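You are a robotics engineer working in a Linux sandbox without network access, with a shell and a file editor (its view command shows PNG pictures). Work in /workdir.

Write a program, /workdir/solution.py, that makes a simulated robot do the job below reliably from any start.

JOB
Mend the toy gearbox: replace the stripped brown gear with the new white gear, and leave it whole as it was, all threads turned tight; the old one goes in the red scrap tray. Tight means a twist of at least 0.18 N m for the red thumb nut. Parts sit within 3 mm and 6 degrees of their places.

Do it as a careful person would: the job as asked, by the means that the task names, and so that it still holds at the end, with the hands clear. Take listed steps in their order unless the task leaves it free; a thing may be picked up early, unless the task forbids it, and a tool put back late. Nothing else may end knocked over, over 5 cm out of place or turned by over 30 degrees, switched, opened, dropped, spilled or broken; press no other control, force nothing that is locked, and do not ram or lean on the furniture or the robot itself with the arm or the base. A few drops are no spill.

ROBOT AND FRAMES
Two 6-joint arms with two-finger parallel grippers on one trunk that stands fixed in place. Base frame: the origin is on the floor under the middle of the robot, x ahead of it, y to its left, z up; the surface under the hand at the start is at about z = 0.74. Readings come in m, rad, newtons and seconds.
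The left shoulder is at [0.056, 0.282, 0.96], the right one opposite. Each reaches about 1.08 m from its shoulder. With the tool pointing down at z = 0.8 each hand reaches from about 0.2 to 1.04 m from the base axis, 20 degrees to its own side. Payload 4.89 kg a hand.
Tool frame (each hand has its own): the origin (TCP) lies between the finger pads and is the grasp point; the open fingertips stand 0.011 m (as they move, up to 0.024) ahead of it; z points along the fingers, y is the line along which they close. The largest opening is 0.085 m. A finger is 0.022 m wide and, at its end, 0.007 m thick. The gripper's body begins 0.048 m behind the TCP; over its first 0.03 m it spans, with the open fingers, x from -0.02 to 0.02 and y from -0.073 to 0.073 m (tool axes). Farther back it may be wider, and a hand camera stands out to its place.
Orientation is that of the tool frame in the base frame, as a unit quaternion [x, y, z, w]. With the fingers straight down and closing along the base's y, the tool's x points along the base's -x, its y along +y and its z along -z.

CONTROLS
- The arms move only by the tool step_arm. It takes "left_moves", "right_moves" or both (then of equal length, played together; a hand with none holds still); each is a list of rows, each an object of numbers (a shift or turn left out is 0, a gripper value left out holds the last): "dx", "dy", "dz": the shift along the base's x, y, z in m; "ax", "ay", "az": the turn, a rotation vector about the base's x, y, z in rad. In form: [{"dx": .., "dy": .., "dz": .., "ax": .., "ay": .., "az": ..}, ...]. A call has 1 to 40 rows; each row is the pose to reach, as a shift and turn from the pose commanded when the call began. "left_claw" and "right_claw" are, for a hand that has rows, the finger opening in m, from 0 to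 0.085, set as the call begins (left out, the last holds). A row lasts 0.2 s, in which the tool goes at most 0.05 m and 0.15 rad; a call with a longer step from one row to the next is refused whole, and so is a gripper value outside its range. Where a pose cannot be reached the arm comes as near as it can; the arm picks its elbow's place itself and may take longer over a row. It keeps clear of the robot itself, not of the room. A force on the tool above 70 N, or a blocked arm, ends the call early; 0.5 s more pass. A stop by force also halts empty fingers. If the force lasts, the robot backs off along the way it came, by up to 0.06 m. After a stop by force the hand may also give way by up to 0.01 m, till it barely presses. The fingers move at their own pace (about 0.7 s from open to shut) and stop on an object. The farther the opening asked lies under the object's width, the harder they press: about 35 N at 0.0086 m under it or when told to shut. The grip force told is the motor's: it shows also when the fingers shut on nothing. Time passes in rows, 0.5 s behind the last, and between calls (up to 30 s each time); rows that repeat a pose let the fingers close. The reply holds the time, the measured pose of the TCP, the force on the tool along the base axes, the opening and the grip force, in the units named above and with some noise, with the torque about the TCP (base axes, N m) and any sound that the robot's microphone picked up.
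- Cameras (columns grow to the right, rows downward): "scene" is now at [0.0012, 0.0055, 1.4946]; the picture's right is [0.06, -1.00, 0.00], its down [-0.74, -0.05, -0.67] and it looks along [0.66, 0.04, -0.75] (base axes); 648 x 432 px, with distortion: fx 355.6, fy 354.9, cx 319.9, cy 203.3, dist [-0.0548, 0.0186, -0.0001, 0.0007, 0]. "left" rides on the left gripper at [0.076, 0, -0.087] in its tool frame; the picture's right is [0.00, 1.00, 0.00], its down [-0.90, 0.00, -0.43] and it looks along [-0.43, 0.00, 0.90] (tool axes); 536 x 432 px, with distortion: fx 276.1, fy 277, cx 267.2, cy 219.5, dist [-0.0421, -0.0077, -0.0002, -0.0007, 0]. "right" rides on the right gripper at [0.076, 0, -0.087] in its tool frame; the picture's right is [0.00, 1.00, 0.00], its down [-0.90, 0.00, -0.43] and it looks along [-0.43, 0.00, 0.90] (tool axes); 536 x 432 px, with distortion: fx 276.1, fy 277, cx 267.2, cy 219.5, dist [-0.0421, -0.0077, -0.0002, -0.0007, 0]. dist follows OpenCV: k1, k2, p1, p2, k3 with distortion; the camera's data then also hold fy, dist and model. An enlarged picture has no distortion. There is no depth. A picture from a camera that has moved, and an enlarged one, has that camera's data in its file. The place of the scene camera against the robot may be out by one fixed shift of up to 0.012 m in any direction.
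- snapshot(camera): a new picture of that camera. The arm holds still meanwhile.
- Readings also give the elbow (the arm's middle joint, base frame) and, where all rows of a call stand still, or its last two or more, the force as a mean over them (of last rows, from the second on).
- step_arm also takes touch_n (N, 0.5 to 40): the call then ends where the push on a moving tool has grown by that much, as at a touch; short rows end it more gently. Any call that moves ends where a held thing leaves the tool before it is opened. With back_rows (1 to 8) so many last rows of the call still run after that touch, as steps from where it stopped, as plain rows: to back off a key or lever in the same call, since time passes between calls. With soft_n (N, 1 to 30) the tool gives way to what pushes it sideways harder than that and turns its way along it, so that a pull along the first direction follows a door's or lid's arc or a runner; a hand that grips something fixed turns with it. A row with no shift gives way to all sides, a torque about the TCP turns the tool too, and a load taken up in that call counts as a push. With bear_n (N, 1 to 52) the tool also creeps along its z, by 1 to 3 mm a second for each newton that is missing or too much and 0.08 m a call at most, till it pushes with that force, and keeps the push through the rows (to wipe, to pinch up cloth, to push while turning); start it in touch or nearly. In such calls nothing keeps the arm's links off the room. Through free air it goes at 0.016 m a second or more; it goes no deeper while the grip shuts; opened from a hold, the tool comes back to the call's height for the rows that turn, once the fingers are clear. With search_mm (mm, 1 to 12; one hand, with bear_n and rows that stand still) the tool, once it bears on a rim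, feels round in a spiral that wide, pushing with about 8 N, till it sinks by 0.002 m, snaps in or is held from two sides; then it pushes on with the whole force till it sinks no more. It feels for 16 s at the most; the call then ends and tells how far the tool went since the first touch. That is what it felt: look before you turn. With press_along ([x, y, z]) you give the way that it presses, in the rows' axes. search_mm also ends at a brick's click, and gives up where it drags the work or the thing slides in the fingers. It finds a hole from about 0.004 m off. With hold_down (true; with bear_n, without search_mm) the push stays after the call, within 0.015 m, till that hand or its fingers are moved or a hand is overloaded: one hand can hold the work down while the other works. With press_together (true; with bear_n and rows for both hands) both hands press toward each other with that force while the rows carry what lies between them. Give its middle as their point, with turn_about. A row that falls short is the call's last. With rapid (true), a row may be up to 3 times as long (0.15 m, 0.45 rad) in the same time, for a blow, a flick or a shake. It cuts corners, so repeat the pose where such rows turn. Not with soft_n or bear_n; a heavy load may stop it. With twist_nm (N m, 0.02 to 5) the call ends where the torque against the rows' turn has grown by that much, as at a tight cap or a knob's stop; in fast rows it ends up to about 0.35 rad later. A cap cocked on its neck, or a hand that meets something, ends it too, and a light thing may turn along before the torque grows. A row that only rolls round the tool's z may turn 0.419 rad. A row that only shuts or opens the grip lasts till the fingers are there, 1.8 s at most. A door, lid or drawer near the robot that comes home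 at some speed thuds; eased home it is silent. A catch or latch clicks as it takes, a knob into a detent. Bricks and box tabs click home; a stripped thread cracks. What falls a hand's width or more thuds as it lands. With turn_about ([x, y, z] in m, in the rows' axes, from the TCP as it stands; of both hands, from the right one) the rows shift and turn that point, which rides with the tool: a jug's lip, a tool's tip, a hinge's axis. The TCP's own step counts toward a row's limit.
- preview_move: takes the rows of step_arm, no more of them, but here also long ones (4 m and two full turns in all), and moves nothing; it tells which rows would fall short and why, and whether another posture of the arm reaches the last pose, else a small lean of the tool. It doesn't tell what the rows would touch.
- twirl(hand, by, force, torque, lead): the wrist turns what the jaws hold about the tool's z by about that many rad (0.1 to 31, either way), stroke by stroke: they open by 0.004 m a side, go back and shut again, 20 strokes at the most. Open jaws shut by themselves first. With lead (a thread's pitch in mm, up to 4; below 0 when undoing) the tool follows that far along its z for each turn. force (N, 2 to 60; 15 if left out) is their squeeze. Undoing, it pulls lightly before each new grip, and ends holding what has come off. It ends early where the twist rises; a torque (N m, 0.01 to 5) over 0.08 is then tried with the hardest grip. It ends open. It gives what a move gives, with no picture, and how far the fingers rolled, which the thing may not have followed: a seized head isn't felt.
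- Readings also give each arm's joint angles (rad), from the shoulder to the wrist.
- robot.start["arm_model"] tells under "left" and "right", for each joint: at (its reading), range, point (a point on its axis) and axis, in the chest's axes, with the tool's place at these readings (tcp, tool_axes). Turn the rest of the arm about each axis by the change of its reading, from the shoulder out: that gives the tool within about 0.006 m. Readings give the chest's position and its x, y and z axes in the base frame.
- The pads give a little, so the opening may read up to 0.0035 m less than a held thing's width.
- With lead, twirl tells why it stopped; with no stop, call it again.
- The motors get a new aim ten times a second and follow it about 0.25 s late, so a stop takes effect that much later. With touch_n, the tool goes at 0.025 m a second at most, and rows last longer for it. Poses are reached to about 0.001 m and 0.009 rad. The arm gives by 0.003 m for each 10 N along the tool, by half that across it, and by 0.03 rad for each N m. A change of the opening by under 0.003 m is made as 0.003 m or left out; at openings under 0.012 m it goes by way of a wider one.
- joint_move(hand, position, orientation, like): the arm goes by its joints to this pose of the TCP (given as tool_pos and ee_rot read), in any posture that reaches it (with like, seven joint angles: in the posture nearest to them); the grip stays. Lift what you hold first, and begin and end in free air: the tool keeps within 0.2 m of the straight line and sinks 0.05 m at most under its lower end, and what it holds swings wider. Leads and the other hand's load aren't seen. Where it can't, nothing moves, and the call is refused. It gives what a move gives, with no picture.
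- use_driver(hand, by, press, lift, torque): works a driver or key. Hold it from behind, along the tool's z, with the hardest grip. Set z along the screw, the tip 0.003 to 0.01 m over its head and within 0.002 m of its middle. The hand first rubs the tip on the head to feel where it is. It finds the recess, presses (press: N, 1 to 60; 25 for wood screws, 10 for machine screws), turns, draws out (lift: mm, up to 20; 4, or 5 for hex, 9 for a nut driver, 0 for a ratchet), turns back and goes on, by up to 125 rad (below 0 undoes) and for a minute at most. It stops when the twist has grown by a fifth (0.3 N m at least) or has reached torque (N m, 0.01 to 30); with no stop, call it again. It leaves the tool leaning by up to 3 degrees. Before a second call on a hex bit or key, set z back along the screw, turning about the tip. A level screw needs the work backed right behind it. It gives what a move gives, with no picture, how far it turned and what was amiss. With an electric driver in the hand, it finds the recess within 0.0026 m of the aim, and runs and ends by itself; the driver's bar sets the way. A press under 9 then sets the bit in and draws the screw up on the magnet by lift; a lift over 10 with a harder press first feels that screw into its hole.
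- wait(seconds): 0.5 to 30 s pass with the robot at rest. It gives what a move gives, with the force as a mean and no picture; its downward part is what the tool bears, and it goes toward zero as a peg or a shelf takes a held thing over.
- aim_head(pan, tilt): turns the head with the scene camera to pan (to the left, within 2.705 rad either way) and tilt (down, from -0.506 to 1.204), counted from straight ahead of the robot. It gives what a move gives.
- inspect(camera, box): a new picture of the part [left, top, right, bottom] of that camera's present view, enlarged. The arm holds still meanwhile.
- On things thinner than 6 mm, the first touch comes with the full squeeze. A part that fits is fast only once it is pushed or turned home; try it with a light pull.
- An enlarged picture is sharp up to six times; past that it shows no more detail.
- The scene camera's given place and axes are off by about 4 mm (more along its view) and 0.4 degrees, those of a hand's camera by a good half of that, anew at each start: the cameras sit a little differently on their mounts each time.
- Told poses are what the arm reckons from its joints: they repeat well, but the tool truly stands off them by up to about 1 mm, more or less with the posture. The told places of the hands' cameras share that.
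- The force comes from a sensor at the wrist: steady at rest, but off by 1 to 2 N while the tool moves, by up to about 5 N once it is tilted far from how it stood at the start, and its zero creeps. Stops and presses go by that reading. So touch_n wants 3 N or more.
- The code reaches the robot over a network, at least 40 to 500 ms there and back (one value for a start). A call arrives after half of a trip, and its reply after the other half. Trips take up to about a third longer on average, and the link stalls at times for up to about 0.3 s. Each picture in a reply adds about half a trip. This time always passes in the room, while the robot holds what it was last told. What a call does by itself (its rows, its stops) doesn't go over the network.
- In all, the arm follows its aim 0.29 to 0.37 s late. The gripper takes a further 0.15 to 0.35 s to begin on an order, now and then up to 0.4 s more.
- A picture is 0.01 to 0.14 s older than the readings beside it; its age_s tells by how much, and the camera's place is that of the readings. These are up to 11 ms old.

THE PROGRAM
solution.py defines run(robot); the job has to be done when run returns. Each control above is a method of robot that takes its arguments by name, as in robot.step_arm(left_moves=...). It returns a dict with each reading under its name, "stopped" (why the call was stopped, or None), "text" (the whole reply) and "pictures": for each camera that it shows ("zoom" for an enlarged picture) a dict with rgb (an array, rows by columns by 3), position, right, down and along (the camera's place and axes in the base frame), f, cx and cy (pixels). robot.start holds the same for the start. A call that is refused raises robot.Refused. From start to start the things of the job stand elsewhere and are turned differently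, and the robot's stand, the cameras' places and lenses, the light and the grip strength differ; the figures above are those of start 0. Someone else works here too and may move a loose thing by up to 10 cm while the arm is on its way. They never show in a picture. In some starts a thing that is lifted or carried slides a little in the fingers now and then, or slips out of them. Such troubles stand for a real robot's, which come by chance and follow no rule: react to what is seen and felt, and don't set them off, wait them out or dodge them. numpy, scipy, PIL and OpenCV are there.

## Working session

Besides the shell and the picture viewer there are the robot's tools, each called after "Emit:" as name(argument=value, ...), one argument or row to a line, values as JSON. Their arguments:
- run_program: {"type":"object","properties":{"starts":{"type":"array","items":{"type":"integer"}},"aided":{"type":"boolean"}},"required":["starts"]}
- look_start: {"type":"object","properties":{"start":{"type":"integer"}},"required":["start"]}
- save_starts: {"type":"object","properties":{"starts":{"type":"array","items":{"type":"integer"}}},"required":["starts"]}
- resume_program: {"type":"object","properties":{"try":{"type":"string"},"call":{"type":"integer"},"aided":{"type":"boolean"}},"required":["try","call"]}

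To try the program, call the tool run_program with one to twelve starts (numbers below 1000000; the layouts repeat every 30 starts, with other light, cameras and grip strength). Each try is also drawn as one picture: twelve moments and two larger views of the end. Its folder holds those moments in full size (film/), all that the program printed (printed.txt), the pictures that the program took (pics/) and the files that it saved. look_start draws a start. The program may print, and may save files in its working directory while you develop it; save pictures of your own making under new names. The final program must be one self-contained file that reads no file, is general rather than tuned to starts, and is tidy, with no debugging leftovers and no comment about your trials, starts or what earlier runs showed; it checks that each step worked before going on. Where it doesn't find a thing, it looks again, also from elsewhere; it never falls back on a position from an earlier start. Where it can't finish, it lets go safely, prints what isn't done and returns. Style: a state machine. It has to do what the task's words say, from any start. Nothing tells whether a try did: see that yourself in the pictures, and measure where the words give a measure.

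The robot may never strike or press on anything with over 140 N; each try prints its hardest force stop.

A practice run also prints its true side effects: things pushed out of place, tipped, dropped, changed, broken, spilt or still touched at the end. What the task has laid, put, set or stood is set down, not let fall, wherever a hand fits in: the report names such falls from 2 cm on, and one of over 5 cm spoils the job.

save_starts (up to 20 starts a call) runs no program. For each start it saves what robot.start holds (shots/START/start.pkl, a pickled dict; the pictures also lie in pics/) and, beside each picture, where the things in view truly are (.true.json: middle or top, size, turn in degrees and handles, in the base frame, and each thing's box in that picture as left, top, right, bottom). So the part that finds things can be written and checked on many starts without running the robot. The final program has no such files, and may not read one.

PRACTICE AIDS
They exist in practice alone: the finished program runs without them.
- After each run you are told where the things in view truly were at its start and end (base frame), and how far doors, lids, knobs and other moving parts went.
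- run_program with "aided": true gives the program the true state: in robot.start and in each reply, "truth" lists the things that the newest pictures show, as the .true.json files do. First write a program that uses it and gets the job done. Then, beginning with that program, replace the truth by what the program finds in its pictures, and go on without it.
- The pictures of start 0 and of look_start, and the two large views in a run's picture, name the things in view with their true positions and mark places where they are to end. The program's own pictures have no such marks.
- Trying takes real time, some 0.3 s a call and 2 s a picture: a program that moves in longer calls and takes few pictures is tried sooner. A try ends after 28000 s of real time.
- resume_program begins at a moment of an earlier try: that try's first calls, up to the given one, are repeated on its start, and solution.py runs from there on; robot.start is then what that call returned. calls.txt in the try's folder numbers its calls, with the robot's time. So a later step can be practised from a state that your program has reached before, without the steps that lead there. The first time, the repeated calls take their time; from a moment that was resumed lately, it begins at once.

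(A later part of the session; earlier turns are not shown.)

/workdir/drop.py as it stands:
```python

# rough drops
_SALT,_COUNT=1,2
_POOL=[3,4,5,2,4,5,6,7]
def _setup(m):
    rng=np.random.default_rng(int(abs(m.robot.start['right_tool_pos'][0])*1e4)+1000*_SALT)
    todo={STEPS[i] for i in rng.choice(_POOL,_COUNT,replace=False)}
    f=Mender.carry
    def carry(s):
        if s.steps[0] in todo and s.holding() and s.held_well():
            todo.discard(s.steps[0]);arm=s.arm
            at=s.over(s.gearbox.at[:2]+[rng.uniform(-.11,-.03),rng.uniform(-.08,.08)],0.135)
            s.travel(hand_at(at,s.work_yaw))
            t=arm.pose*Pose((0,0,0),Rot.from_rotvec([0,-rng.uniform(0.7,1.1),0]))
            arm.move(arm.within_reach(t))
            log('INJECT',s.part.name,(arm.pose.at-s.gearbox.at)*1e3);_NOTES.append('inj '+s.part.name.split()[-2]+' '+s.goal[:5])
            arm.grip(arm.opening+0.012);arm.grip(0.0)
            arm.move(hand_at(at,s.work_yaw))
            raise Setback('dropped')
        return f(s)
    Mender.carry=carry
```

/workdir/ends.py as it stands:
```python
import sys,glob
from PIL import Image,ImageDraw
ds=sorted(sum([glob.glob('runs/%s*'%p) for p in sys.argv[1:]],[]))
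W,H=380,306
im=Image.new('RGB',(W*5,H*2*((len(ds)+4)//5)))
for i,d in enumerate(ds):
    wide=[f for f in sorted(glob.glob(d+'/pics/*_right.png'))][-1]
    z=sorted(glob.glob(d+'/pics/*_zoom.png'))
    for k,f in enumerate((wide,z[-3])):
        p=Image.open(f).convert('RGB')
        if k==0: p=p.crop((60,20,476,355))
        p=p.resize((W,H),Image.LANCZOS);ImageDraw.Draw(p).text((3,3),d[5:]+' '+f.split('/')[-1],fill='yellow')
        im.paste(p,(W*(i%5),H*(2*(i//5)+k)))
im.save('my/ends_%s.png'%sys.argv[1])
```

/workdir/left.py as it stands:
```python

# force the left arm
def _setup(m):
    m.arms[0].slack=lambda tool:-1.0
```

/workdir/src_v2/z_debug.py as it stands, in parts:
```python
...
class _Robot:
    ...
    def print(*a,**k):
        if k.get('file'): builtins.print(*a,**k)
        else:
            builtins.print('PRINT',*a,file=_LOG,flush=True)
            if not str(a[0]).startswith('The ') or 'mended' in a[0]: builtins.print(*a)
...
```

Emit:
run_program(
  starts=[150,151,152,153,154,155,156,157,158,159],
)

```text
start 150: the program ran to its end; ended at 709 s after 195 calls; force stops 0; side effects: none; picture: runs/045_start150/film.png
truly, at the start (base frame, m): gearbox case middle [0.722, 0.02, 0.776], turned -90.0 degrees; new white gear middle [0.615, 0.086, 0.751], turned 137.0 degrees; orange gear middle [0.722, -0.009, 0.759], turned -90.0 degrees; green gear middle [0.722, -0.042, 0.762], turned -90.0 degrees; blue gear middle [0.722, 0.02, 0.768], turned -90.0 degrees; clear bridge middle [0.722, 0.02, 0.791], turned -90.0 degrees; red thumb nut middle [0.722, 0.02, 0.803], turned -90.0 degrees; stripped brown gear middle [0.722, 0.053, 0.763], turned -90.0 degrees; scrap tray top [0.59, 0.222, 0.744], turned -88.0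 degrees; red scrap tray middle [0.59, 0.222, 0.752], turned -88.0 degrees; red lamp lens middle [0.587, -0.355, 0.747], turned -90.0 degrees; circuit board middle [0.702, -0.345, 0.748], turned 0.0 degrees; green power button middle [0.587, -0.41, 0.752], turned -90.0 degrees
truly, at the end (base frame, m): gearbox case middle [0.722, 0.02, 0.776], turned -90.0 degrees; new white gear middle [0.722, 0.053, 0.763], turned 137.0 degrees; orange gear middle [0.722, -0.009, 0.759], turned -90.0 degrees; green gear middle [0.723, -0.042, 0.762], turned -90.0 degrees; blue gear middle [0.722, 0.02, 0.768], turned -91.0 degrees; clear bridge middle [0.722, 0.02, 0.791], turned -90.0 degrees; red thumb nut middle [0.722, 0.02, 0.803], turned 74.0 degrees; stripped brown gear middle [0.589, 0.219, 0.755], turned -83.0 degrees; scrap tray top [0.59, 0.222, 0.744], turned -88.0 degrees; red scrap tray middle [0.59, 0.222, 0.752], turned -88.0 degrees; gearbox leaflet middle [0.996, -0.08, 0.873], turned -82.0 degrees; circuit board middle [0.702, -0.345, 0.748], turned 0.0 degrees
The red thumb nut is laid aside.
The clear bridge is laid aside.
The blue gear is laid aside.
The stripped brown gear is in the scrap tray.
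The new white gear is mounted.
The blue gear is mounted.
The clear bridge is mounted.
The red thumb nut is mounted.
The stripped brown gear is in the scrap tray.
The gearbox is mended.

start 151: the program ran to its end; ended at 765 s after 193 calls; force stops 0; side effects: none; picture: runs/045_start151/film.png
truly, at the start (base frame, m): gearbox case middle [0.722, -0.13, 0.776], turned -90.0 degrees; new white gear middle [0.852, -0.161, 0.751], turned -9.0 degrees; orange gear middle [0.722, -0.158, 0.759], turned -90.0 degrees; green gear middle [0.722, -0.191, 0.762], turned -90.0 degrees; blue gear middle [0.722, -0.13, 0.768], turned -90.0 degrees; clear bridge middle [0.722, -0.13, 0.791], turned -90.0 degrees; red thumb nut middle [0.722, -0.13, 0.803], turned -90.0 degrees; stripped brown gear middle [0.722, -0.096, 0.763], turned -90.0 degrees; scrap tray top [0.708, 0.065, 0.744], turned -80.0 degrees; circuit board middle [0.702, -0.495, 0.748], turned 0.0 degrees; red lamp lens middle [0.587, -0.505, 0.747], turned -90.0 degrees; red scrap tray middle [0.708, 0.065, 0.752], turned -80.0 degrees; green power button middle [0.587, -0.56, 0.752], turned -90.0 degrees
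truly, at the end (base frame, m): gearbox case middle [0.722, -0.13, 0.776], turned -90.0 degrees; new white gear middle [0.722, -0.097, 0.763], turned -99.0 degrees; orange gear middle [0.722, -0.159, 0.759], turned -89.0 degrees; green gear middle [0.722, -0.192, 0.762], turned -89.0 degrees; blue gear middle [0.722, -0.13, 0.768], turned -88.0 degrees; clear bridge middle [0.722, -0.13, 0.791], turned -90.0 degrees; red thumb nut middle [0.722, -0.13, 0.803], turned 62.0 degrees; stripped brown gear middle [0.708, 0.067, 0.755], turned -90.0 degrees; scrap tray top [0.708, 0.065, 0.744], turned -80.0 degrees; red scrap tray middle [0.708, 0.065, 0.752], turned -80.0 degrees; gearbox leaflet middle [1.049, -0.098, 0.873], turned -81.0 degrees; circuit board middle [0.702, -0.495, 0.748], turned 0.0 degrees
The red thumb nut is laid aside.
The clear bridge is laid aside.
The blue gear is laid aside.
The stripped brown gear is in the scrap tray.
The new white gear is mounted.
The blue gear is mounted.
The clear bridge is mounted.
The red thumb nut is mounted.
The stripped brown gear is in the scrap tray.
The gearbox is mended.

start 152: the program ran to its end; ended at 715 s after 193 calls; force stops 0; side effects: none; picture: runs/045_start152/film.png
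truly, at the start (base frame, m): gearbox case middle [0.772, 0.02, 0.776], turned -90.0 degrees; new white gear middle [0.727, -0.169, 0.751], turned -167.0 degrees; orange gear middle [0.772, -0.009, 0.759], turned -90.0 degrees; green gear middle [0.772, -0.042, 0.762], turned -90.0 degrees; blue gear middle [0.772, 0.02, 0.768], turned -90.0 degrees; clear bridge middle [0.772, 0.02, 0.791], turned -90.0 degrees; red thumb nut middle [0.772, 0.02, 0.803], turned -90.0 degrees; stripped brown gear middle [0.772, 0.053, 0.763], turned -90.0 degrees; scrap tray top [0.671, 0.21, 0.744], turned -68.0 degrees; red lamp lens middle [0.637, -0.355, 0.747], turned -90.0 degrees; red scrap tray middle [0.671, 0.21, 0.752], turned -68.0 degrees; green power button middle [0.637, -0.41, 0.752], turned -90.0 degrees; circuit board middle [0.752, -0.345, 0.748], turned 0.0 degrees; handset case middle [0.647, -0.53, 0.748], turned -90.0 degrees
truly, at the end (base frame, m): gearbox case middle [0.772, 0.02, 0.776], turned -90.0 degrees; new white gear middle [0.772, 0.053, 0.763], turned -167.0 degrees; orange gear middle [0.772, -0.009, 0.759], turned -90.0 degrees; green gear middle [0.773, -0.042, 0.762], turned -89.0 degrees; blue gear middle [0.772, 0.02, 0.768], turned -89.0 degrees; clear bridge middle [0.772, 0.02, 0.791], turned -90.0 degrees; red thumb nut middle [0.772, 0.02, 0.803], turned -177.0 degrees; stripped brown gear middle [0.671, 0.21, 0.755], turned -89.0 degrees; scrap tray top [0.671, 0.21, 0.744], turned -68.0 degrees; red scrap tray middle [0.671, 0.21, 0.752], turned -68.0 degrees; gearbox leaflet middle [1.066, -0.024, 0.873], turned -75.0 degrees; circuit board middle [0.752, -0.345, 0.748], turned 0.0 degrees
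Trying again: stopped in row 26 (right hand): the held thing left the tool; the commanded pose is now the measured one.
The red thumb nut is laid aside.
The clear bridge is laid aside.
The blue gear is laid aside.
The stripped brown gear is in the scrap tray.
The new white gear is mounted.
The blue gear is mounted.
The clear bridge is mounted.
The red thumb nut is mounted.
The stripped brown gear is in the scrap tray.
The gearbox is mended.

start 153: the program ran to its end; ended at 753 s after 195 calls; force stops 0; side effects: none; picture: runs/045_start153/film.png
truly, at the start (base frame, m): gearbox case middle [0.722, -0.13, 0.776], turned -90.0 degrees; new white gear middle [0.642, -0.178, 0.751], turned 13.0 degrees; orange gear middle [0.722, -0.158, 0.759], turned -90.0 degrees; green gear middle [0.722, -0.191, 0.762], turned -90.0 degrees; blue gear middle [0.722, -0.13, 0.768], turned -90.0 degrees; clear bridge middle [0.722, -0.13, 0.791], turned -90.0 degrees; red thumb nut middle [0.722, -0.13, 0.803], turned -90.0 degrees; stripped brown gear middle [0.722, -0.096, 0.763], turned -90.0 degrees; scrap tray top [0.604, 0.02, 0.744], turned -87.0 degrees; circuit board middle [0.702, -0.495, 0.748], turned 0.0 degrees; red lamp lens middle [0.587, -0.505, 0.747], turned -90.0 degrees; red scrap tray middle [0.604, 0.02, 0.752], turned -87.0 degrees; green power button middle [0.587, -0.56, 0.752], turned -90.0 degrees; handset case middle [0.597, -0.68, 0.748], turned -90.0 degrees; handset cover middle [0.827, -0.68, 0.76], turned -90.0 degrees; gearbox leaflet middle [0.973, -0.136, 0.873], turned -103.0 degrees
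truly, at the end (base frame, m): gearbox case middle [0.722, -0.129, 0.776], turned -90.0 degrees; new white gear middle [0.722, -0.096, 0.763], turned 14.0 degrees; orange gear middle [0.722, -0.158, 0.759], turned -89.0 degrees; green gear middle [0.723, -0.191, 0.762], turned -90.0 degrees; blue gear middle [0.722, -0.13, 0.768], turned -80.0 degrees; clear bridge middle [0.722, -0.13, 0.791], turned -90.0 degrees; red thumb nut middle [0.722, -0.129, 0.803], turned 72.0 degrees; stripped brown gear middle [0.604, 0.021, 0.755], turned -91.0 degrees; scrap tray top [0.604, 0.02, 0.744], turned -87.0 degrees; red scrap tray middle [0.604, 0.02, 0.752], turned -87.0 degrees; gearbox leaflet middle [0.973, -0.136, 0.873], turned -103.0 degrees; circuit board middle [0.702, -0.495, 0.748], turned 0.0 degrees
The red thumb nut is laid aside.
The clear bridge is laid aside.
The blue gear is laid aside.
The stripped brown gear is in the scrap tray.
The new white gear is mounted.
The blue gear is mounted.
The clear bridge is mounted.
The red thumb nut is mounted.
The stripped brown gear is in the scrap tray.
The gearbox is mended.

start 154: the program ran to its end; ended at 695 s after 192 calls; force stops 0; side effects: none; picture: runs/045_start154/film.png
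truly, at the start (base frame, m): gearbox case middle [0.672, -0.13, 0.776], turned -90.0 degrees; new white gear middle [0.762, -0.187, 0.751], turned -118.0 degrees; orange gear middle [0.672, -0.158, 0.759], turned -90.0 degrees; green gear middle [0.672, -0.191, 0.762], turned -90.0 degrees; blue gear middle [0.672, -0.13, 0.768], turned -90.0 degrees; clear bridge middle [0.672, -0.13, 0.791], turned -90.0 degrees; red thumb nut middle [0.672, -0.13, 0.803], turned -90.0 degrees; stripped brown gear middle [0.672, -0.096, 0.763], turned -90.0 degrees; scrap tray top [0.537, -0.009, 0.744], turned -62.0 degrees; circuit board middle [0.652, -0.495, 0.748], turned 0.0 degrees; red lamp lens middle [0.537, -0.505, 0.747], turned -90.0 degrees; green power button middle [0.537, -0.56, 0.752], turned -90.0 degrees; red scrap tray middle [0.537, -0.009, 0.752], turned -62.0 degrees; handset cover middle [0.777, -0.68, 0.76], turned -90.0 degrees; handset case middle [0.547, -0.68, 0.748], turned -90.0 degrees; handset leaflet middle [0.941, -0.68, 0.873], turned -90.0 degrees
truly, at the end (base frame, m): gearbox case middle [0.672, -0.13, 0.776], turned -90.0 degrees; new white gear middle [0.672, -0.096, 0.763], turned 153.0 degrees; orange gear middle [0.672, -0.159, 0.759], turned -89.0 degrees; green gear middle [0.673, -0.192, 0.762], turned -88.0 degrees; blue gear middle [0.672, -0.13, 0.768], turned -89.0 degrees; clear bridge middle [0.672, -0.13, 0.791], turned -89.0 degrees; red thumb nut middle [0.672, -0.13, 0.803], turned 86.0 degrees; stripped brown gear middle [0.537, -0.009, 0.755], turned -89.0 degrees; scrap tray top [0.537, -0.009, 0.744], turned -62.0 degrees; red scrap tray middle [0.537, -0.009, 0.752], turned -62.0 degrees; gearbox leaflet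 middle [0.958, -0.201, 0.873], turned -101.0 degrees; circuit board middle [0.652, -0.495, 0.748], turned 0.0 degrees
The red thumb nut is laid aside.
The clear bridge is laid aside.
The blue gear is laid aside.
The stripped brown gear is in the scrap tray.
The new white gear is mounted.
The blue gear is mounted.
The clear bridge is mounted.
The red thumb nut is mounted.
The stripped brown gear is in the scrap tray.
The gearbox is mended.

start 155: the program ran to its end; ended at 689 s after 201 calls; force stops 0; side effects: none; picture: runs/045_start155/film.png
truly, at the start (base frame, m): gearbox case middle [0.872, -0.03, 0.776], turned -90.0 degrees; new white gear middle [0.806, -0.239, 0.751], turned 180.0 degrees; orange gear middle [0.872, -0.059, 0.759], turned -90.0 degrees; green gear middle [0.872, -0.092, 0.762], turned -90.0 degrees; blue gear middle [0.872, -0.03, 0.768], turned -90.0 degrees; clear bridge middle [0.872, -0.03, 0.791], turned -90.0 degrees; red thumb nut middle [0.872, -0.03, 0.803], turned -90.0 degrees; stripped brown gear middle [0.872, 0.003, 0.763], turned -90.0 degrees; scrap tray top [0.971, 0.005, 0.744], turned -179.0 degrees; red lamp lens middle [0.737, -0.405, 0.747], turned -90.0 degrees; green power button middle [0.737, -0.46, 0.752], turned -90.0 degrees; circuit board middle [0.852, -0.395, 0.748], turned 0.0 degrees; handset case middle [0.747, -0.58, 0.748], turned -90.0 degrees
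truly, at the end (base frame, m): gearbox case middle [0.872, -0.03, 0.776], turned -90.0 degrees; new white gear middle [0.872, 0.003, 0.763], turned 180.0 degrees; orange gear middle [0.872, -0.059, 0.759], turned -90.0 degrees; green gear middle [0.872, -0.092, 0.762], turned -90.0 degrees; blue gear middle [0.872, -0.03, 0.768], turned -89.0 degrees; clear bridge middle [0.872, -0.03, 0.791], turned -90.0 degrees; red thumb nut middle [0.872, -0.03, 0.803], turned 72.0 degrees; stripped brown gear middle [0.967, 0.003, 0.755], turned 25.0 degrees; scrap tray top [0.97, 0.005, 0.744], turned -179.0 degrees; red scrap tray middle [0.97, 0.005, 0.752], turned -179.0 degrees; gearbox leaflet middle [1.191, 0.009, 0.873], turned -82.0 degrees; circuit board middle [0.852, -0.395, 0.748], turned 0.0 degrees
The red thumb nut is laid aside.
The clear bridge is laid aside.
The blue gear is laid aside.
The stripped brown gear is in the scrap tray.
Trying again: the hand did not get there.
The new white gear is mounted.
The blue gear is mounted.
The clear bridge is mounted.
The red thumb nut is mounted.
The stripped brown gear is in the scrap tray.
The gearbox is mended.

start 156: the program ran to its end; ended at 765 s after 213 calls; force stops 0; side effects: none; picture: runs/045_start156/film.png
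truly, at the start (base frame, m): gearbox case middle [0.722, -0.13, 0.776], turned -90.0 degrees; new white gear middle [0.813, -0.142, 0.751], turned 97.0 degrees; orange gear middle [0.722, -0.158, 0.759], turned -90.0 degrees; green gear middle [0.722, -0.191, 0.762], turned -90.0 degrees; blue gear middle [0.722, -0.13, 0.768], turned -90.0 degrees; clear bridge middle [0.722, -0.13, 0.791], turned -90.0 degrees; red thumb nut middle [0.722, -0.13, 0.803], turned -90.0 degrees; stripped brown gear middle [0.722, -0.096, 0.763], turned -90.0 degrees; scrap tray top [0.603, -0.013, 0.744], turned -119.0 degrees; circuit board middle [0.702, -0.495, 0.748], turned 0.0 degrees; red lamp lens middle [0.587, -0.505, 0.747], turned -90.0 degrees; green power button middle [0.587, -0.56, 0.752], turned -90.0 degrees; gearbox leaflet middle [0.985, -0.218, 0.873], turned -100.0 degrees; red scrap tray middle [0.603, -0.013, 0.752], turned -119.0 degrees; handset cover middle [0.827, -0.68, 0.76], turned -90.0 degrees; handset case middle [0.597, -0.68, 0.748], turned -90.0 degrees
truly, at the end (base frame, m): gearbox case middle [0.722, -0.13, 0.776], turned -90.0 degrees; new white gear middle [0.722, -0.096, 0.763], turned 8.0 degrees; orange gear middle [0.722, -0.159, 0.759], turned -90.0 degrees; green gear middle [0.722, -0.192, 0.762], turned -89.0 degrees; blue gear middle [0.722, -0.13, 0.768], turned -98.0 degrees; clear bridge middle [0.722, -0.13, 0.791], turned -90.0 degrees; red thumb nut middle [0.722, -0.13, 0.803], turned 74.0 degrees; stripped brown gear middle [0.604, -0.013, 0.755], turned -91.0 degrees; scrap tray top [0.603, -0.013, 0.744], turned -119.0 degrees; red scrap tray middle [0.603, -0.013, 0.752], turned -119.0 degrees; gearbox leaflet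 middle [0.985, -0.218, 0.873], turned -100.0 degrees; circuit board middle [0.702, -0.495, 0.748], turned 0.0 degrees
The red thumb nut is laid aside.
The clear bridge is laid aside.
The blue gear is laid aside.
The stripped brown gear is in the scrap tray.
The new white gear is mounted.
Trying again: the fingers missed the blue gear.
The blue gear is mounted.
The clear bridge is mounted.
The red thumb nut is mounted.
The stripped brown gear is in the scrap tray.
The gearbox is mended.

start 157: the program ran to its end; ended at 688 s after 192 calls; force stops 0; side effects: none; picture: runs/045_start157/film.png
truly, at the start (base frame, m): gearbox case middle [0.822, -0.13, 0.776], turned -90.0 degrees; new white gear middle [0.757, -0.325, 0.751], turned -96.0 degrees; orange gear middle [0.822, -0.158, 0.759], turned -90.0 degrees; green gear middle [0.822, -0.191, 0.762], turned -90.0 degrees; blue gear middle [0.822, -0.13, 0.768], turned -90.0 degrees; clear bridge middle [0.822, -0.13, 0.791], turned -90.0 degrees; red thumb nut middle [0.822, -0.13, 0.803], turned -90.0 degrees; stripped brown gear middle [0.822, -0.096, 0.763], turned -90.0 degrees; scrap tray top [0.704, -0.024, 0.744], turned -117.0 degrees; red scrap tray middle [0.704, -0.024, 0.752], turned -117.0 degrees; red lamp lens middle [0.687, -0.505, 0.747], turned -90.0 degrees; green power button middle [0.687, -0.56, 0.752], turned -90.0 degrees; circuit board middle [0.802, -0.495, 0.748], turned 0.0 degrees
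truly, at the end (base frame, m): gearbox case middle [0.822, -0.13, 0.776], turned -90.0 degrees; new white gear middle [0.822, -0.096, 0.763], turned -95.0 degrees; orange gear middle [0.822, -0.159, 0.759], turned -90.0 degrees; green gear middle [0.822, -0.192, 0.762], turned -89.0 degrees; blue gear middle [0.822, -0.13, 0.768], turned -83.0 degrees; clear bridge middle [0.822, -0.13, 0.791], turned -90.0 degrees; red thumb nut middle [0.822, -0.13, 0.803], turned 71.0 degrees; stripped brown gear middle [0.703, -0.023, 0.755], turned -90.0 degrees; scrap tray top [0.704, -0.024, 0.744], turned -117.0 degrees; red scrap tray middle [0.704, -0.024, 0.752], turned -117.0 degrees; gearbox leaflet middle [1.004, -0.21, 0.873], turned -91.0 degrees; circuit board middle [0.802, -0.495, 0.748], turned 0.0 degrees
The red thumb nut is laid aside.
The clear bridge is laid aside.
The blue gear is laid aside.
The stripped brown gear is in the scrap tray.
The new white gear is mounted.
The blue gear is mounted.
The clear bridge is mounted.
The red thumb nut is mounted.
The stripped brown gear is in the scrap tray.
The gearbox is mended.

start 158: the program ran to its end; ended at 714 s after 192 calls; force stops 0; side effects: none; picture: runs/045_start158/film.png
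truly, at the start (base frame, m): gearbox case middle [0.772, -0.08, 0.776], turned -90.0 degrees; new white gear middle [0.676, -0.313, 0.751], turned -125.0 degrees; orange gear middle [0.772, -0.109, 0.759], turned -90.0 degrees; green gear middle [0.772, -0.142, 0.762], turned -90.0 degrees; blue gear middle [0.772, -0.08, 0.768], turned -90.0 degrees; clear bridge middle [0.772, -0.08, 0.791], turned -90.0 degrees; red thumb nut middle [0.772, -0.08, 0.803], turned -90.0 degrees; stripped brown gear middle [0.772, -0.047, 0.763], turned -90.0 degrees; scrap tray top [0.628, 0.018, 0.744], turned -87.0 degrees; circuit board middle [0.752, -0.445, 0.748], turned 0.0 degrees; red lamp lens middle [0.637, -0.455, 0.747], turned -90.0 degrees; green power button middle [0.637, -0.51, 0.752], turned -90.0 degrees; handset case middle [0.647, -0.63, 0.748], turned -90.0 degrees; red scrap tray middle [0.628, 0.018, 0.752], turned -87.0 degrees; handset cover middle [0.877, -0.63, 0.76], turned -90.0 degrees; nine-volt battery middle [0.647, -0.77, 0.748], turned -90.0 degrees
truly, at the end (base frame, m): gearbox case middle [0.772, -0.08, 0.776], turned -90.0 degrees; new white gear middle [0.771, -0.047, 0.763], turned -123.0 degrees; orange gear middle [0.772, -0.109, 0.759], turned -89.0 degrees; green gear middle [0.772, -0.142, 0.762], turned -89.0 degrees; blue gear middle [0.772, -0.08, 0.768], turned -89.0 degrees; clear bridge middle [0.772, -0.08, 0.791], turned -90.0 degrees; red thumb nut middle [0.772, -0.08, 0.803], turned 71.0 degrees; stripped brown gear middle [0.629, 0.019, 0.755], turned -89.0 degrees; scrap tray top [0.629, 0.018, 0.744], turned -87.0 degrees; red scrap tray middle [0.629, 0.018, 0.752], turned -87.0 degrees; gearbox leaflet middle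 [0.996, -0.091, 0.873], turned -101.0 degrees; circuit board middle [0.752, -0.445, 0.748], turned 0.0 degrees
The red thumb nut is laid aside.
The clear bridge is laid aside.
The blue gear is laid aside.
The stripped brown gear is in the scrap tray.
The new white gear is mounted.
The blue gear is mounted.
The clear bridge is mounted.
The red thumb nut is mounted.
The stripped brown gear is in the scrap tray.
The gearbox is mended.

start 159: the program ran to its end; ended at 682 s after 192 calls; force stops 0; side effects: none; picture: runs/045_start159/film.png
truly, at the start (base frame, m): gearbox case middle [0.722, -0.13, 0.776], turned -90.0 degrees; new white gear middle [0.727, 0.041, 0.751], turned 163.0 degrees; orange gear middle [0.722, -0.159, 0.759], turned -90.0 degrees; green gear middle [0.722, -0.192, 0.762], turned -90.0 degrees; blue gear middle [0.722, -0.13, 0.768], turned -90.0 degrees; clear bridge middle [0.722, -0.13, 0.791], turned -90.0 degrees; red thumb nut middle [0.722, -0.13, 0.803], turned -90.0 degrees; stripped brown gear middle [0.722, -0.097, 0.763], turned -90.0 degrees; scrap tray top [0.601, -0.191, 0.744], turned 84.0 degrees; red lamp lens middle [0.587, -0.505, 0.747], turned -90.0 degrees; green power button middle [0.587, -0.56, 0.752], turned -90.0 degrees; circuit board middle [0.702, -0.495, 0.748], turned 0.0 degrees; red scrap tray middle [0.601, -0.191, 0.752], turned 84.0 degrees; handset case middle [0.597, -0.68, 0.748], turned -90.0 degrees
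truly, at the end (base frame, m): gearbox case middle [0.722, -0.13, 0.776], turned -90.0 degrees; new white gear middle [0.722, -0.097, 0.763], turned 159.0 degrees; orange gear middle [0.722, -0.159, 0.759], turned -89.0 degrees; green gear middle [0.723, -0.192, 0.762], turned -89.0 degrees; blue gear middle [0.722, -0.13, 0.768], turned -89.0 degrees; clear bridge middle [0.722, -0.131, 0.791], turned -90.0 degrees; red thumb nut middle [0.722, -0.13, 0.803], turned 74.0 degrees; stripped brown gear middle [0.601, -0.19, 0.755], turned -89.0 degrees; scrap tray top [0.601, -0.191, 0.744], turned 84.0 degrees; red scrap tray middle [0.601, -0.191, 0.752], turned 84.0 degrees; gearbox leaflet middle [0.977, -0.223, 0.873], turned -83.0 degrees; circuit board middle [0.702, -0.495, 0.748], turned 0.0 degrees
The red thumb nut is laid aside.
The clear bridge is laid aside.
The blue gear is laid aside.
The stripped brown gear is in the scrap tray.
The new white gear is mounted.
The blue gear is mounted.
The clear bridge is mounted.
The red thumb nut is mounted.
The stripped brown gear is in the scrap tray.
The gearbox is mended.
```

```bash
cd /workdir && ls runs/045_start155; wc runs/045_start155/calls.txt; sed -n 100,135p runs/045_start155/calls.txt | cut -c1-330; echo; cat tight.py
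```

```text
calls.txt
film
film.png
pics
printed.txt
solution.py
 201  804 3978 runs/045_start155/calls.txt
100 357.2 s step_arm
101 358.9 s step_arm
102 358.9 s inspect
103 360.0 s step_arm
104 360.1 s inspect
105 366.3 s step_arm
106 366.3 s inspect
107 370.7 s step_arm
108 370.8 s snapshot
109 371.1 s inspect
110 375.3 s step_arm
111 375.3 s inspect
112 377.3 s step_arm
113 379.6 s step_arm
114 381.0 s step_arm
115 383.2 s step_arm
116 383.3 s inspect
117 389.9 s step_arm
118 389.9 s inspect
119 391.4 s step_arm
120 394.6 s step_arm
121 395.8 s step_arm
122 397.1 s step_arm
123 398.4 s step_arm
124 399.5 s step_arm
125 401.4 s step_arm
126 403.0 s step_arm
127 404.7 s step_arm
128 406.5 s step_arm
129 406.6 s inspect
130 408.4 s step_arm
131 408.5 s inspect
132 410.3 s step_arm
133 410.3 s inspect
134 412.7 s step_arm
135 412.8 s inspect


# measure the twist that loosens the nut, after the job
def _script(m):
    m.run()
    if m.steps: return
    _NOTES.append(_verdict())
    arm=m.arm
    m.travel(hand_at(m.over(m.gearbox.at,TRAVEL),m.work_yaw),claw=0.04)
    arm.move(m.at_nut());arm.grip(0.0)
    arm.load();z=arm.read('wrist_torque')[2];out=[]
    for k in range(9):
        arm.reading=arm.robot.step_arm(**{arm.side+'_moves':[dict(az=0.015)]*3})
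        out.append(round(arm.read('wrist_torque')[2]-z,2))
    arm.grip(0.04);arm.move(arm.pose.nudged(0.05*UP))
    print('loosening twist',out)
```

```bash
cd /workdir && sed -n 122,165p runs/045_start156/calls.txt | cut -c1-260; echo; tail -28 runs/045_start152/calls.txt | cut -c1-260; python3 ends.py 045
```

```text
122 420.8 s step_arm
123 421.0 s inspect
124 423.1 s step_arm
125 423.3 s inspect
126 425.8 s step_arm
127 425.9 s inspect
128 428.3 s step_arm
129 430.5 s step_arm
130 432.2 s step_arm
131 434.1 s step_arm
132 436.7 s step_arm
133 436.9 s inspect
134 439.4 s step_arm
135 439.6 s inspect
136 444.1 s step_arm
137 444.3 s snapshot
138 449.7 s step_arm
139 449.9 s inspect
140 455.1 s step_arm
141 455.3 s inspect
142 460.4 s step_arm
143 460.6 s inspect
144 467.6 s step_arm
145 467.8 s inspect
146 470.5 s step_arm
147 472.8 s step_arm
148 474.5 s step_arm
149 476.9 s step_arm
150 477.1 s inspect
151 483.1 s step_arm
152 483.2 s inspect
153 484.9 s step_arm
154 487.3 s step_arm
155 488.7 s step_arm
156 493.3 s step_arm
157 494.9 s step_arm
158 496.7 s step_arm
159 498.0 s step_arm
160 498.2 s inspect
161 500.8 s step_arm
162 500.9 s inspect
163 503.6 s step_arm
164 503.8 s inspect
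165 506.0 s step_arm

166 499.6 s step_arm
167 505.2 s step_arm
168 505.4 s inspect
169 506.9 s step_arm
170 509.0 s step_arm
171 510.3 s step_arm
172 538.3 s twirl
173 539.3 s step_arm
174 568.1 s twirl
175 569.1 s step_arm
176 598.0 s twirl
177 599.0 s step_arm
178 627.5 s twirl
179 628.5 s step_arm
180 657.0 s twirl
181 658.0 s step_arm
182 686.9 s twirl
183 687.9 s step_arm
184 701.2 s twirl
185 702.3 s step_arm
186 704.3 s step_arm
187 704.6 s inspect
188 707.5 s step_arm
189 707.6 s inspect
190 709.9 s step_arm
191 710.1 s inspect
192 714.6 s step_arm
193 714.8 s snapshot
```

View /workdir/my/ends_045.png

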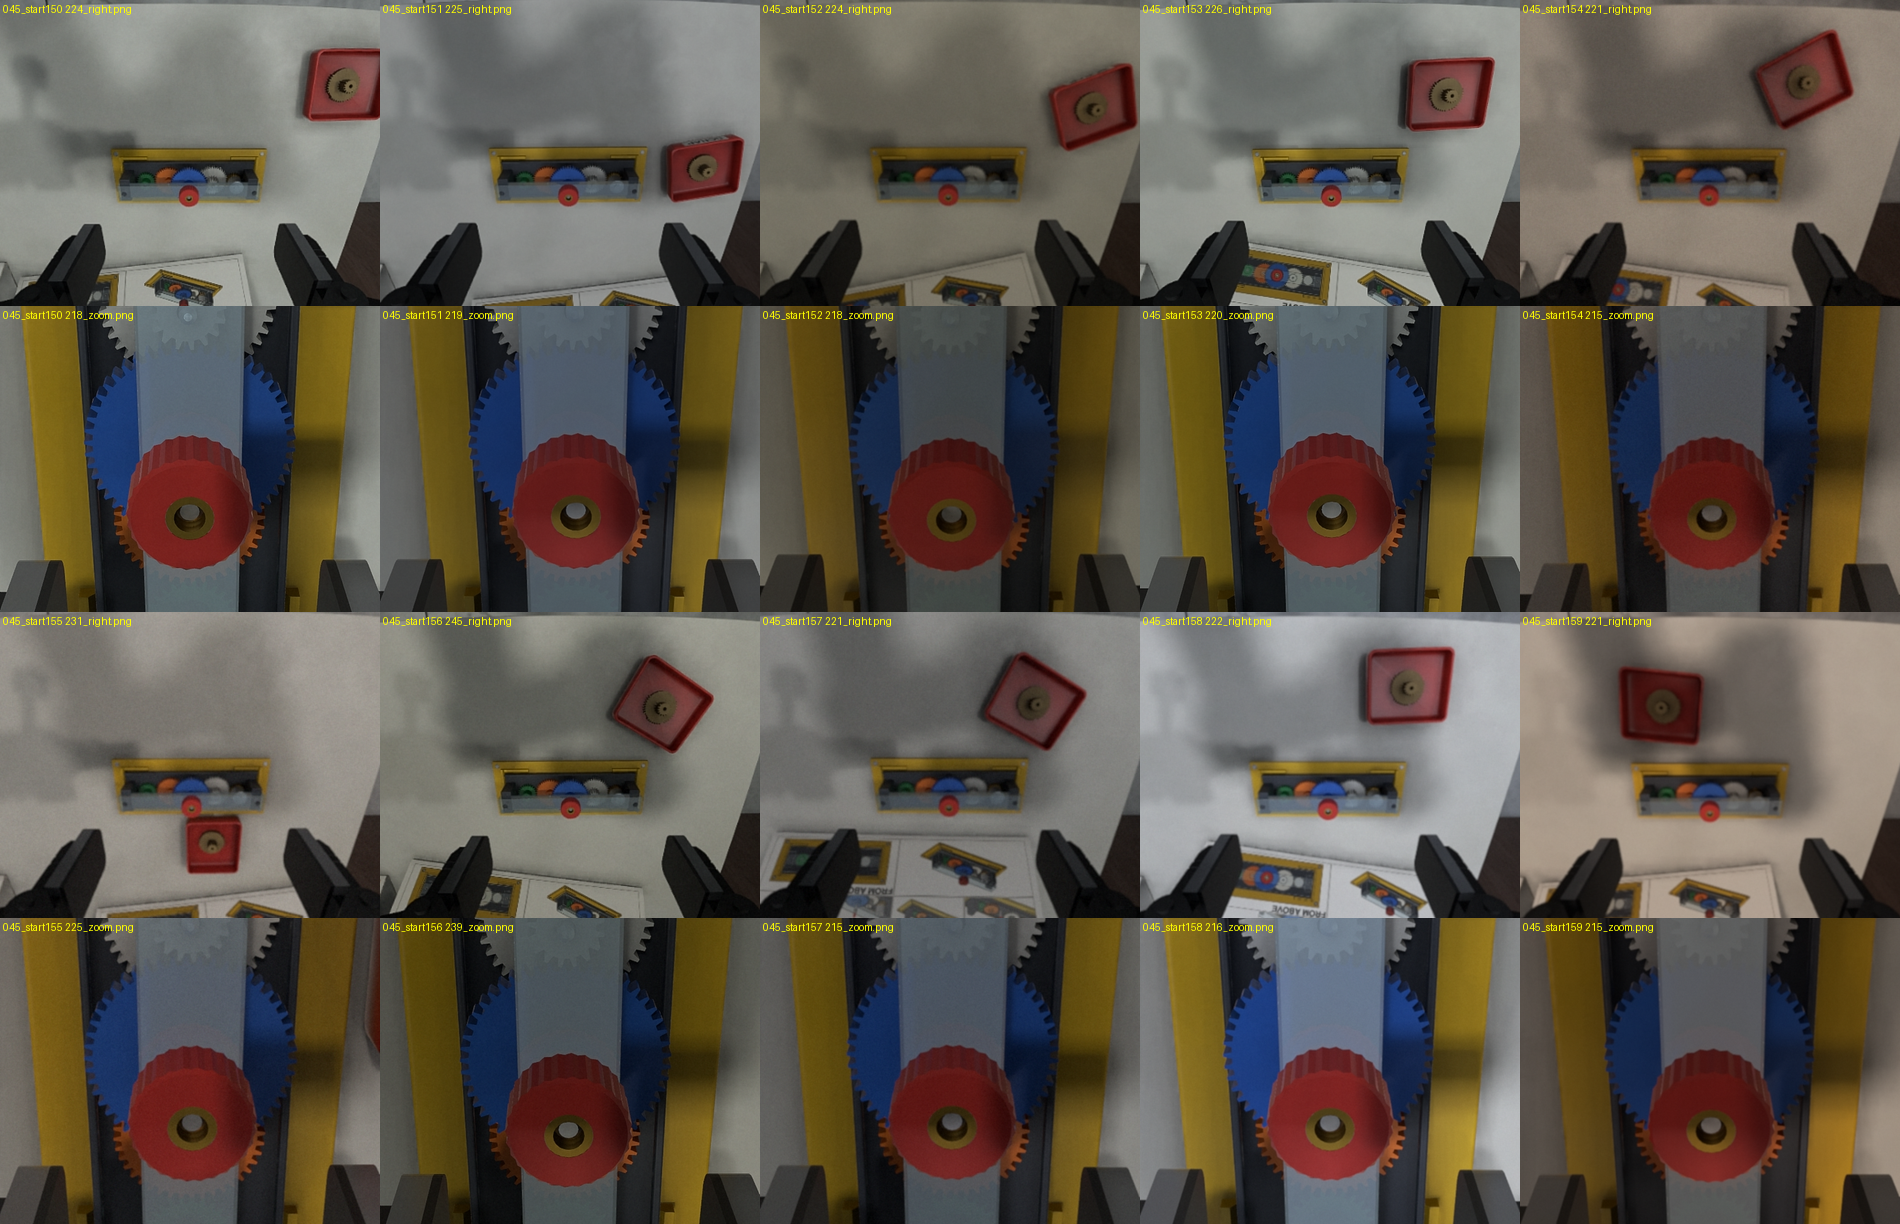

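```bash
cd /workdir && python3 - <<'E'
import glob
from PIL import Image,ImageDraw
def sheet(d,lo,hi,out):
    fs=[f for f in sorted(glob.glob(d+'/pics/*.png')) if lo<=int(f.split('/')[-1][:3])<=hi]
    print([f.split('/')[-1] for f in fs])
    W,H=380,306
    im=Image.new('RGB',(W*5,H*((len(fs)+4)//5)))
    for i,f in enumerate(fs):
        p=Image.open(f).convert('RGB').resize((W,H),Image.LANCZOS);ImageDraw.Draw(p).text((3,3),f[5:],fill='yellow');im.paste(p,(W*(i%5),H*(i//5)))
    im.save(out)
sheet('runs/045_start156',138,180,'my/s156.png')
sheet('runs/045_start155',118,160,'my/s155.png')
E
ls runs/045_start155/pics | tail -40 | tr '\n' ' '; grep -n -A3 -B12 "def _script" left.py drop.py | head -40
```

```text
['145_zoom.png', '147_zoom.png', '149_zoom.png', '156_zoom.png', '158_zoom.png', '160_right.png', '162_zoom.png', '164_zoom.png', '167_zoom.png', '169_zoom.png', '174_zoom.png', '176_zoom.png']
['121_zoom.png', '123_zoom.png', '125_zoom.png', '128_right.png', '129_zoom.png', '131_zoom.png', '136_zoom.png', '138_zoom.png', '150_zoom.png', '152_zoom.png', '154_zoom.png', '157_zoom.png']
150_zoom.json 150_zoom.png 152_zoom.json 152_zoom.png 154_zoom.json 154_zoom.png 157_zoom.json 157_zoom.png 162_zoom.json 162_zoom.png 164_zoom.json 164_zoom.png 171_zoom.json 171_zoom.png 173_zoom.json 173_zoom.png 175_zoom.json 175_zoom.png 180_zoom.json 180_zoom.png 182_zoom.json 182_zoom.png 189_zoom.json 189_zoom.png 191_zoom.json 191_zoom.png 193_zoom.json 193_zoom.png 198_zoom.json 198_zoom.png 200_zoom.json 200_zoom.png 225_zoom.json 225_zoom.png 227_zoom.json 227_zoom.png 229_zoom.json 229_zoom.png 231_right.json 231_right.png 
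```

View /workdir/my/s156.png

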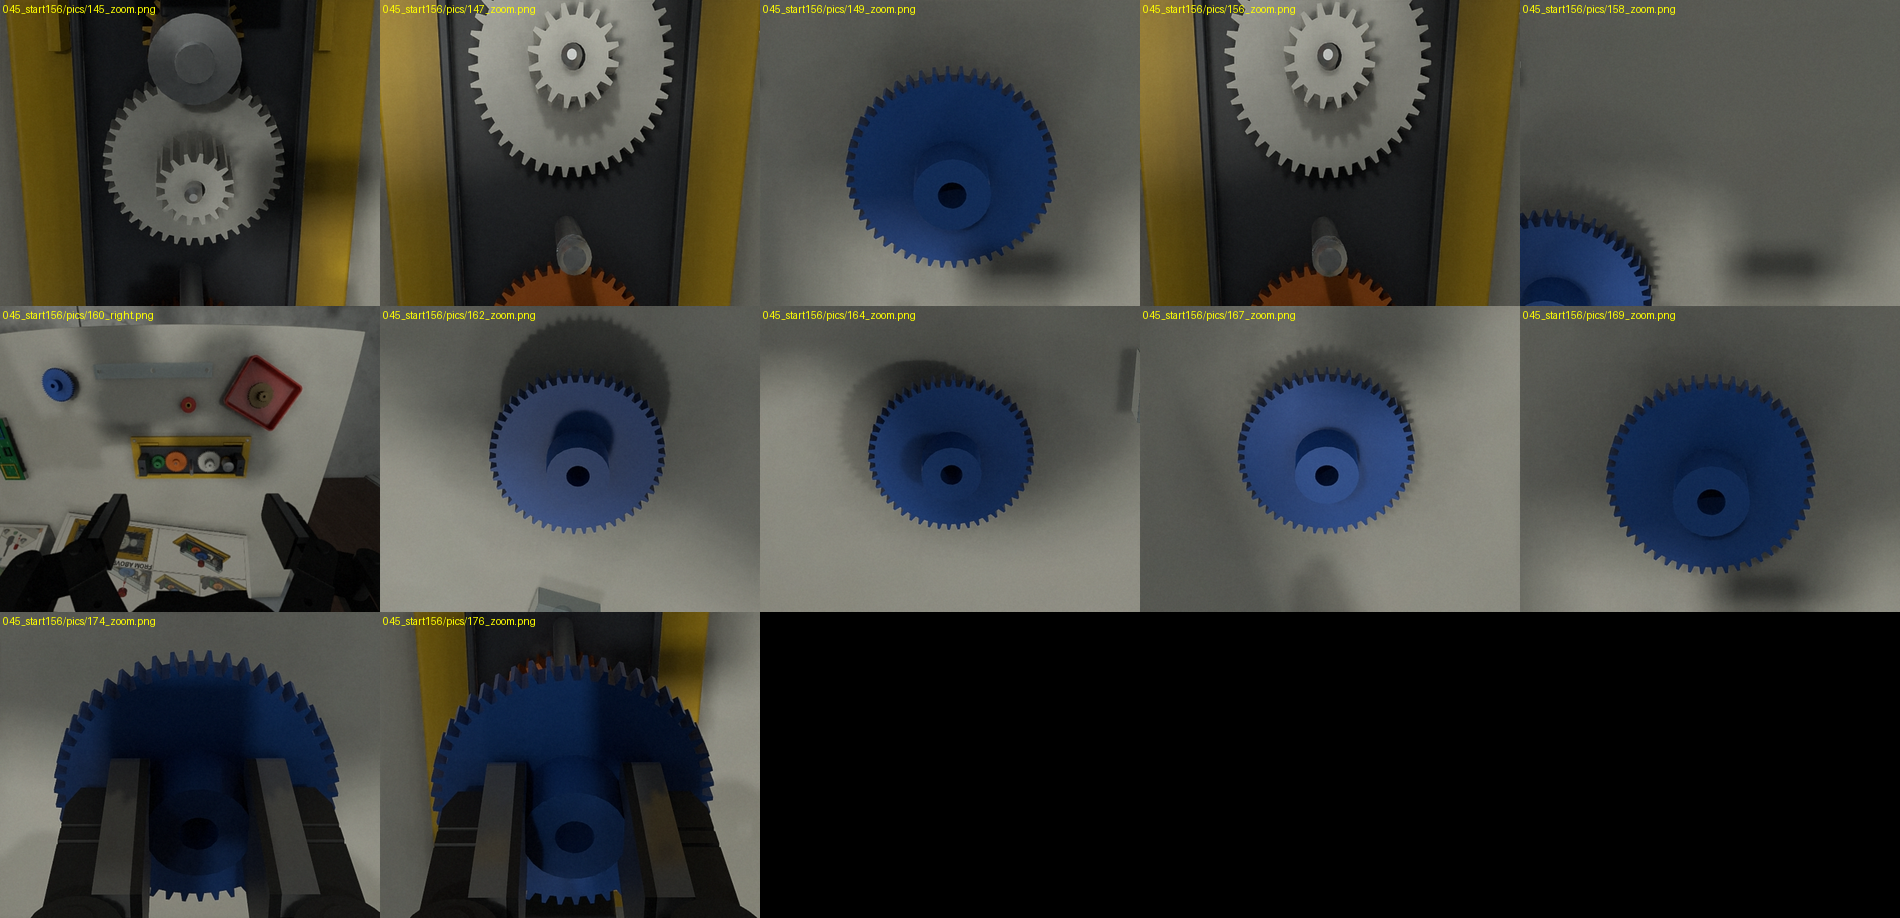

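View /workdir/my/s155.png

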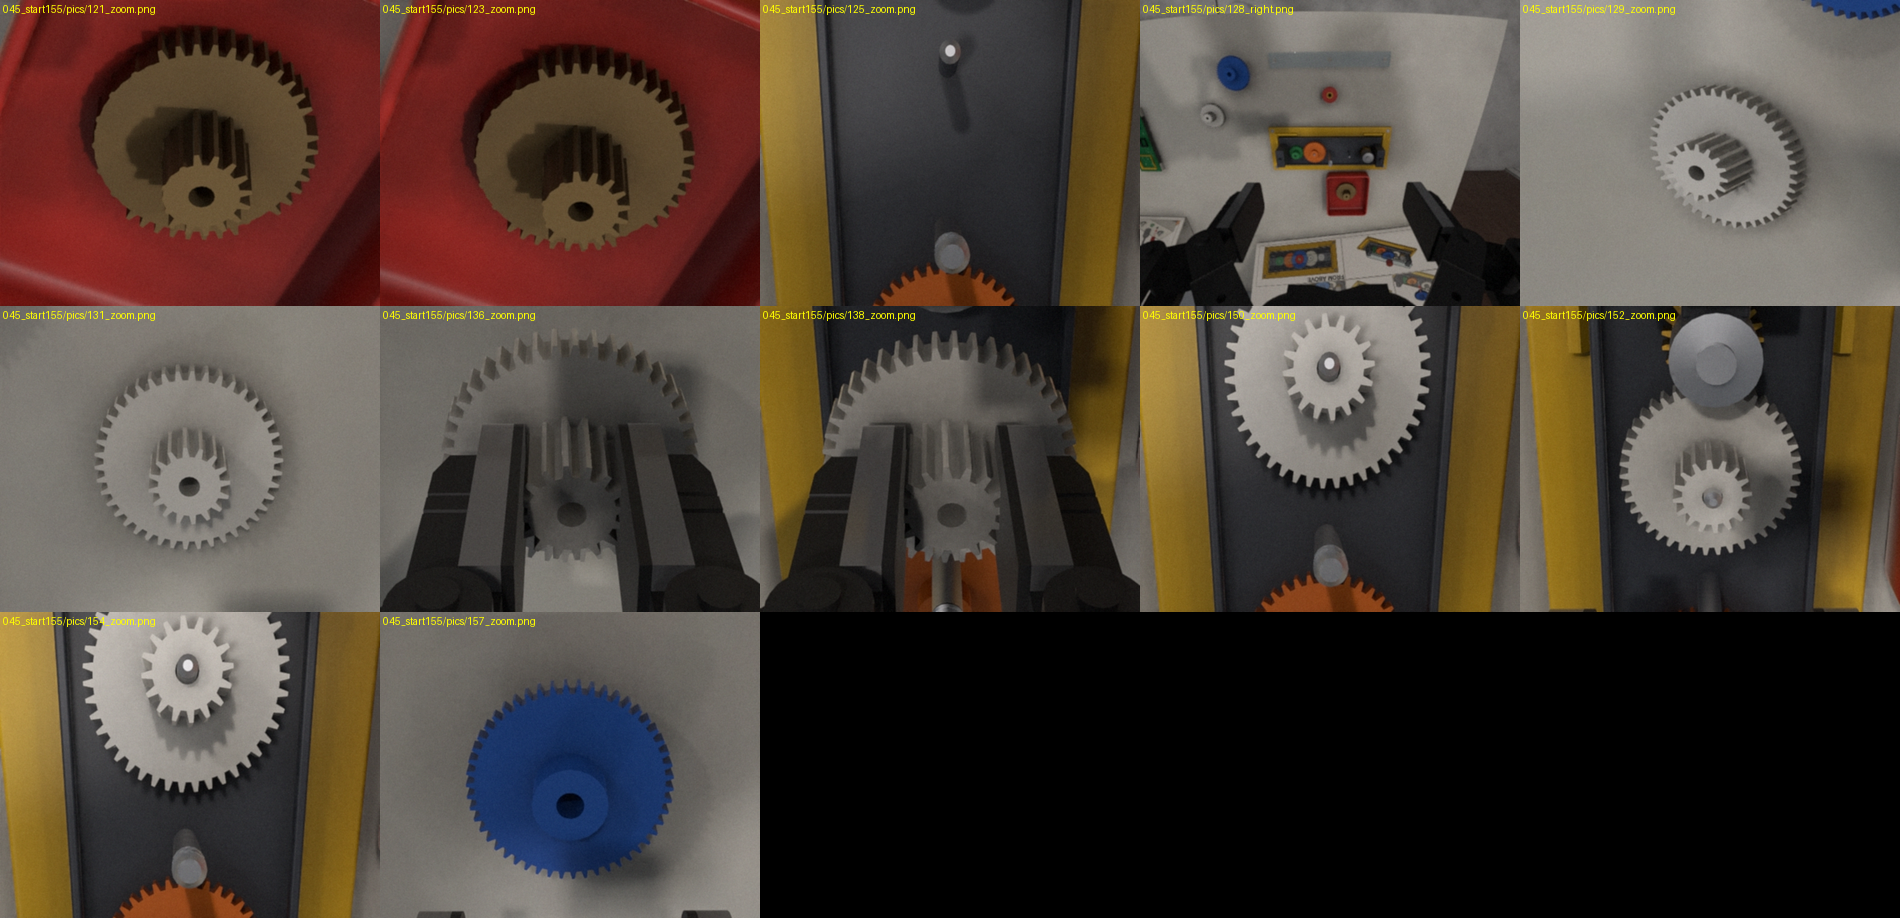

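```bash
cd /workdir && cp solution.py final_v2.py && wc -l runs/041_start147/solution.py && tail -40 runs/041_start147/solution.py; cat runs/041_start147/printed.txt
cat > solution.py <<'E'
def run(robot):
    print(robot.start['text'][:1500])
E
```

```text
13 runs/041_start147/solution.py
def nut(r):
    return [t['yaw'] for t in r.get('truth') or [] if 'nut' in t['name']][0]
def run(robot):
    r=robot.snapshot(camera='right')
    print('as left',nut(r),[(t['name'],t['tilt']) for t in r['truth'] if 'nut' in t['name'] or 'bridge' in t['name']])
    robot.step_arm(right_moves=[{}],right_claw=0.0)
    z=robot.wait(seconds=1.5)['right_wrist_torque'][2]
    out=[]
    for k in range(7):
        r=robot.step_arm(right_moves=[dict(az=-0.02)]*3)
        out.append((round(r['right_wrist_torque'][2]-z,2),nut(robot.snapshot(camera='right'))))
    print('zero',z,'tightening twist, nut yaw',out)
    robot.step_arm(right_moves=[{}],right_claw=0.04)
as left 84.0 [('clear bridge', 0), ('red thumb nut', 0)]
zero -0.03 tightening twist, nut yaw [(0.18, 84.0), (0.25, 83.0), (0.3, 83.0), (0.3, 83.0), (0.3, 82.0), (0.34, 81.0), (0.34, 80.0)]
```

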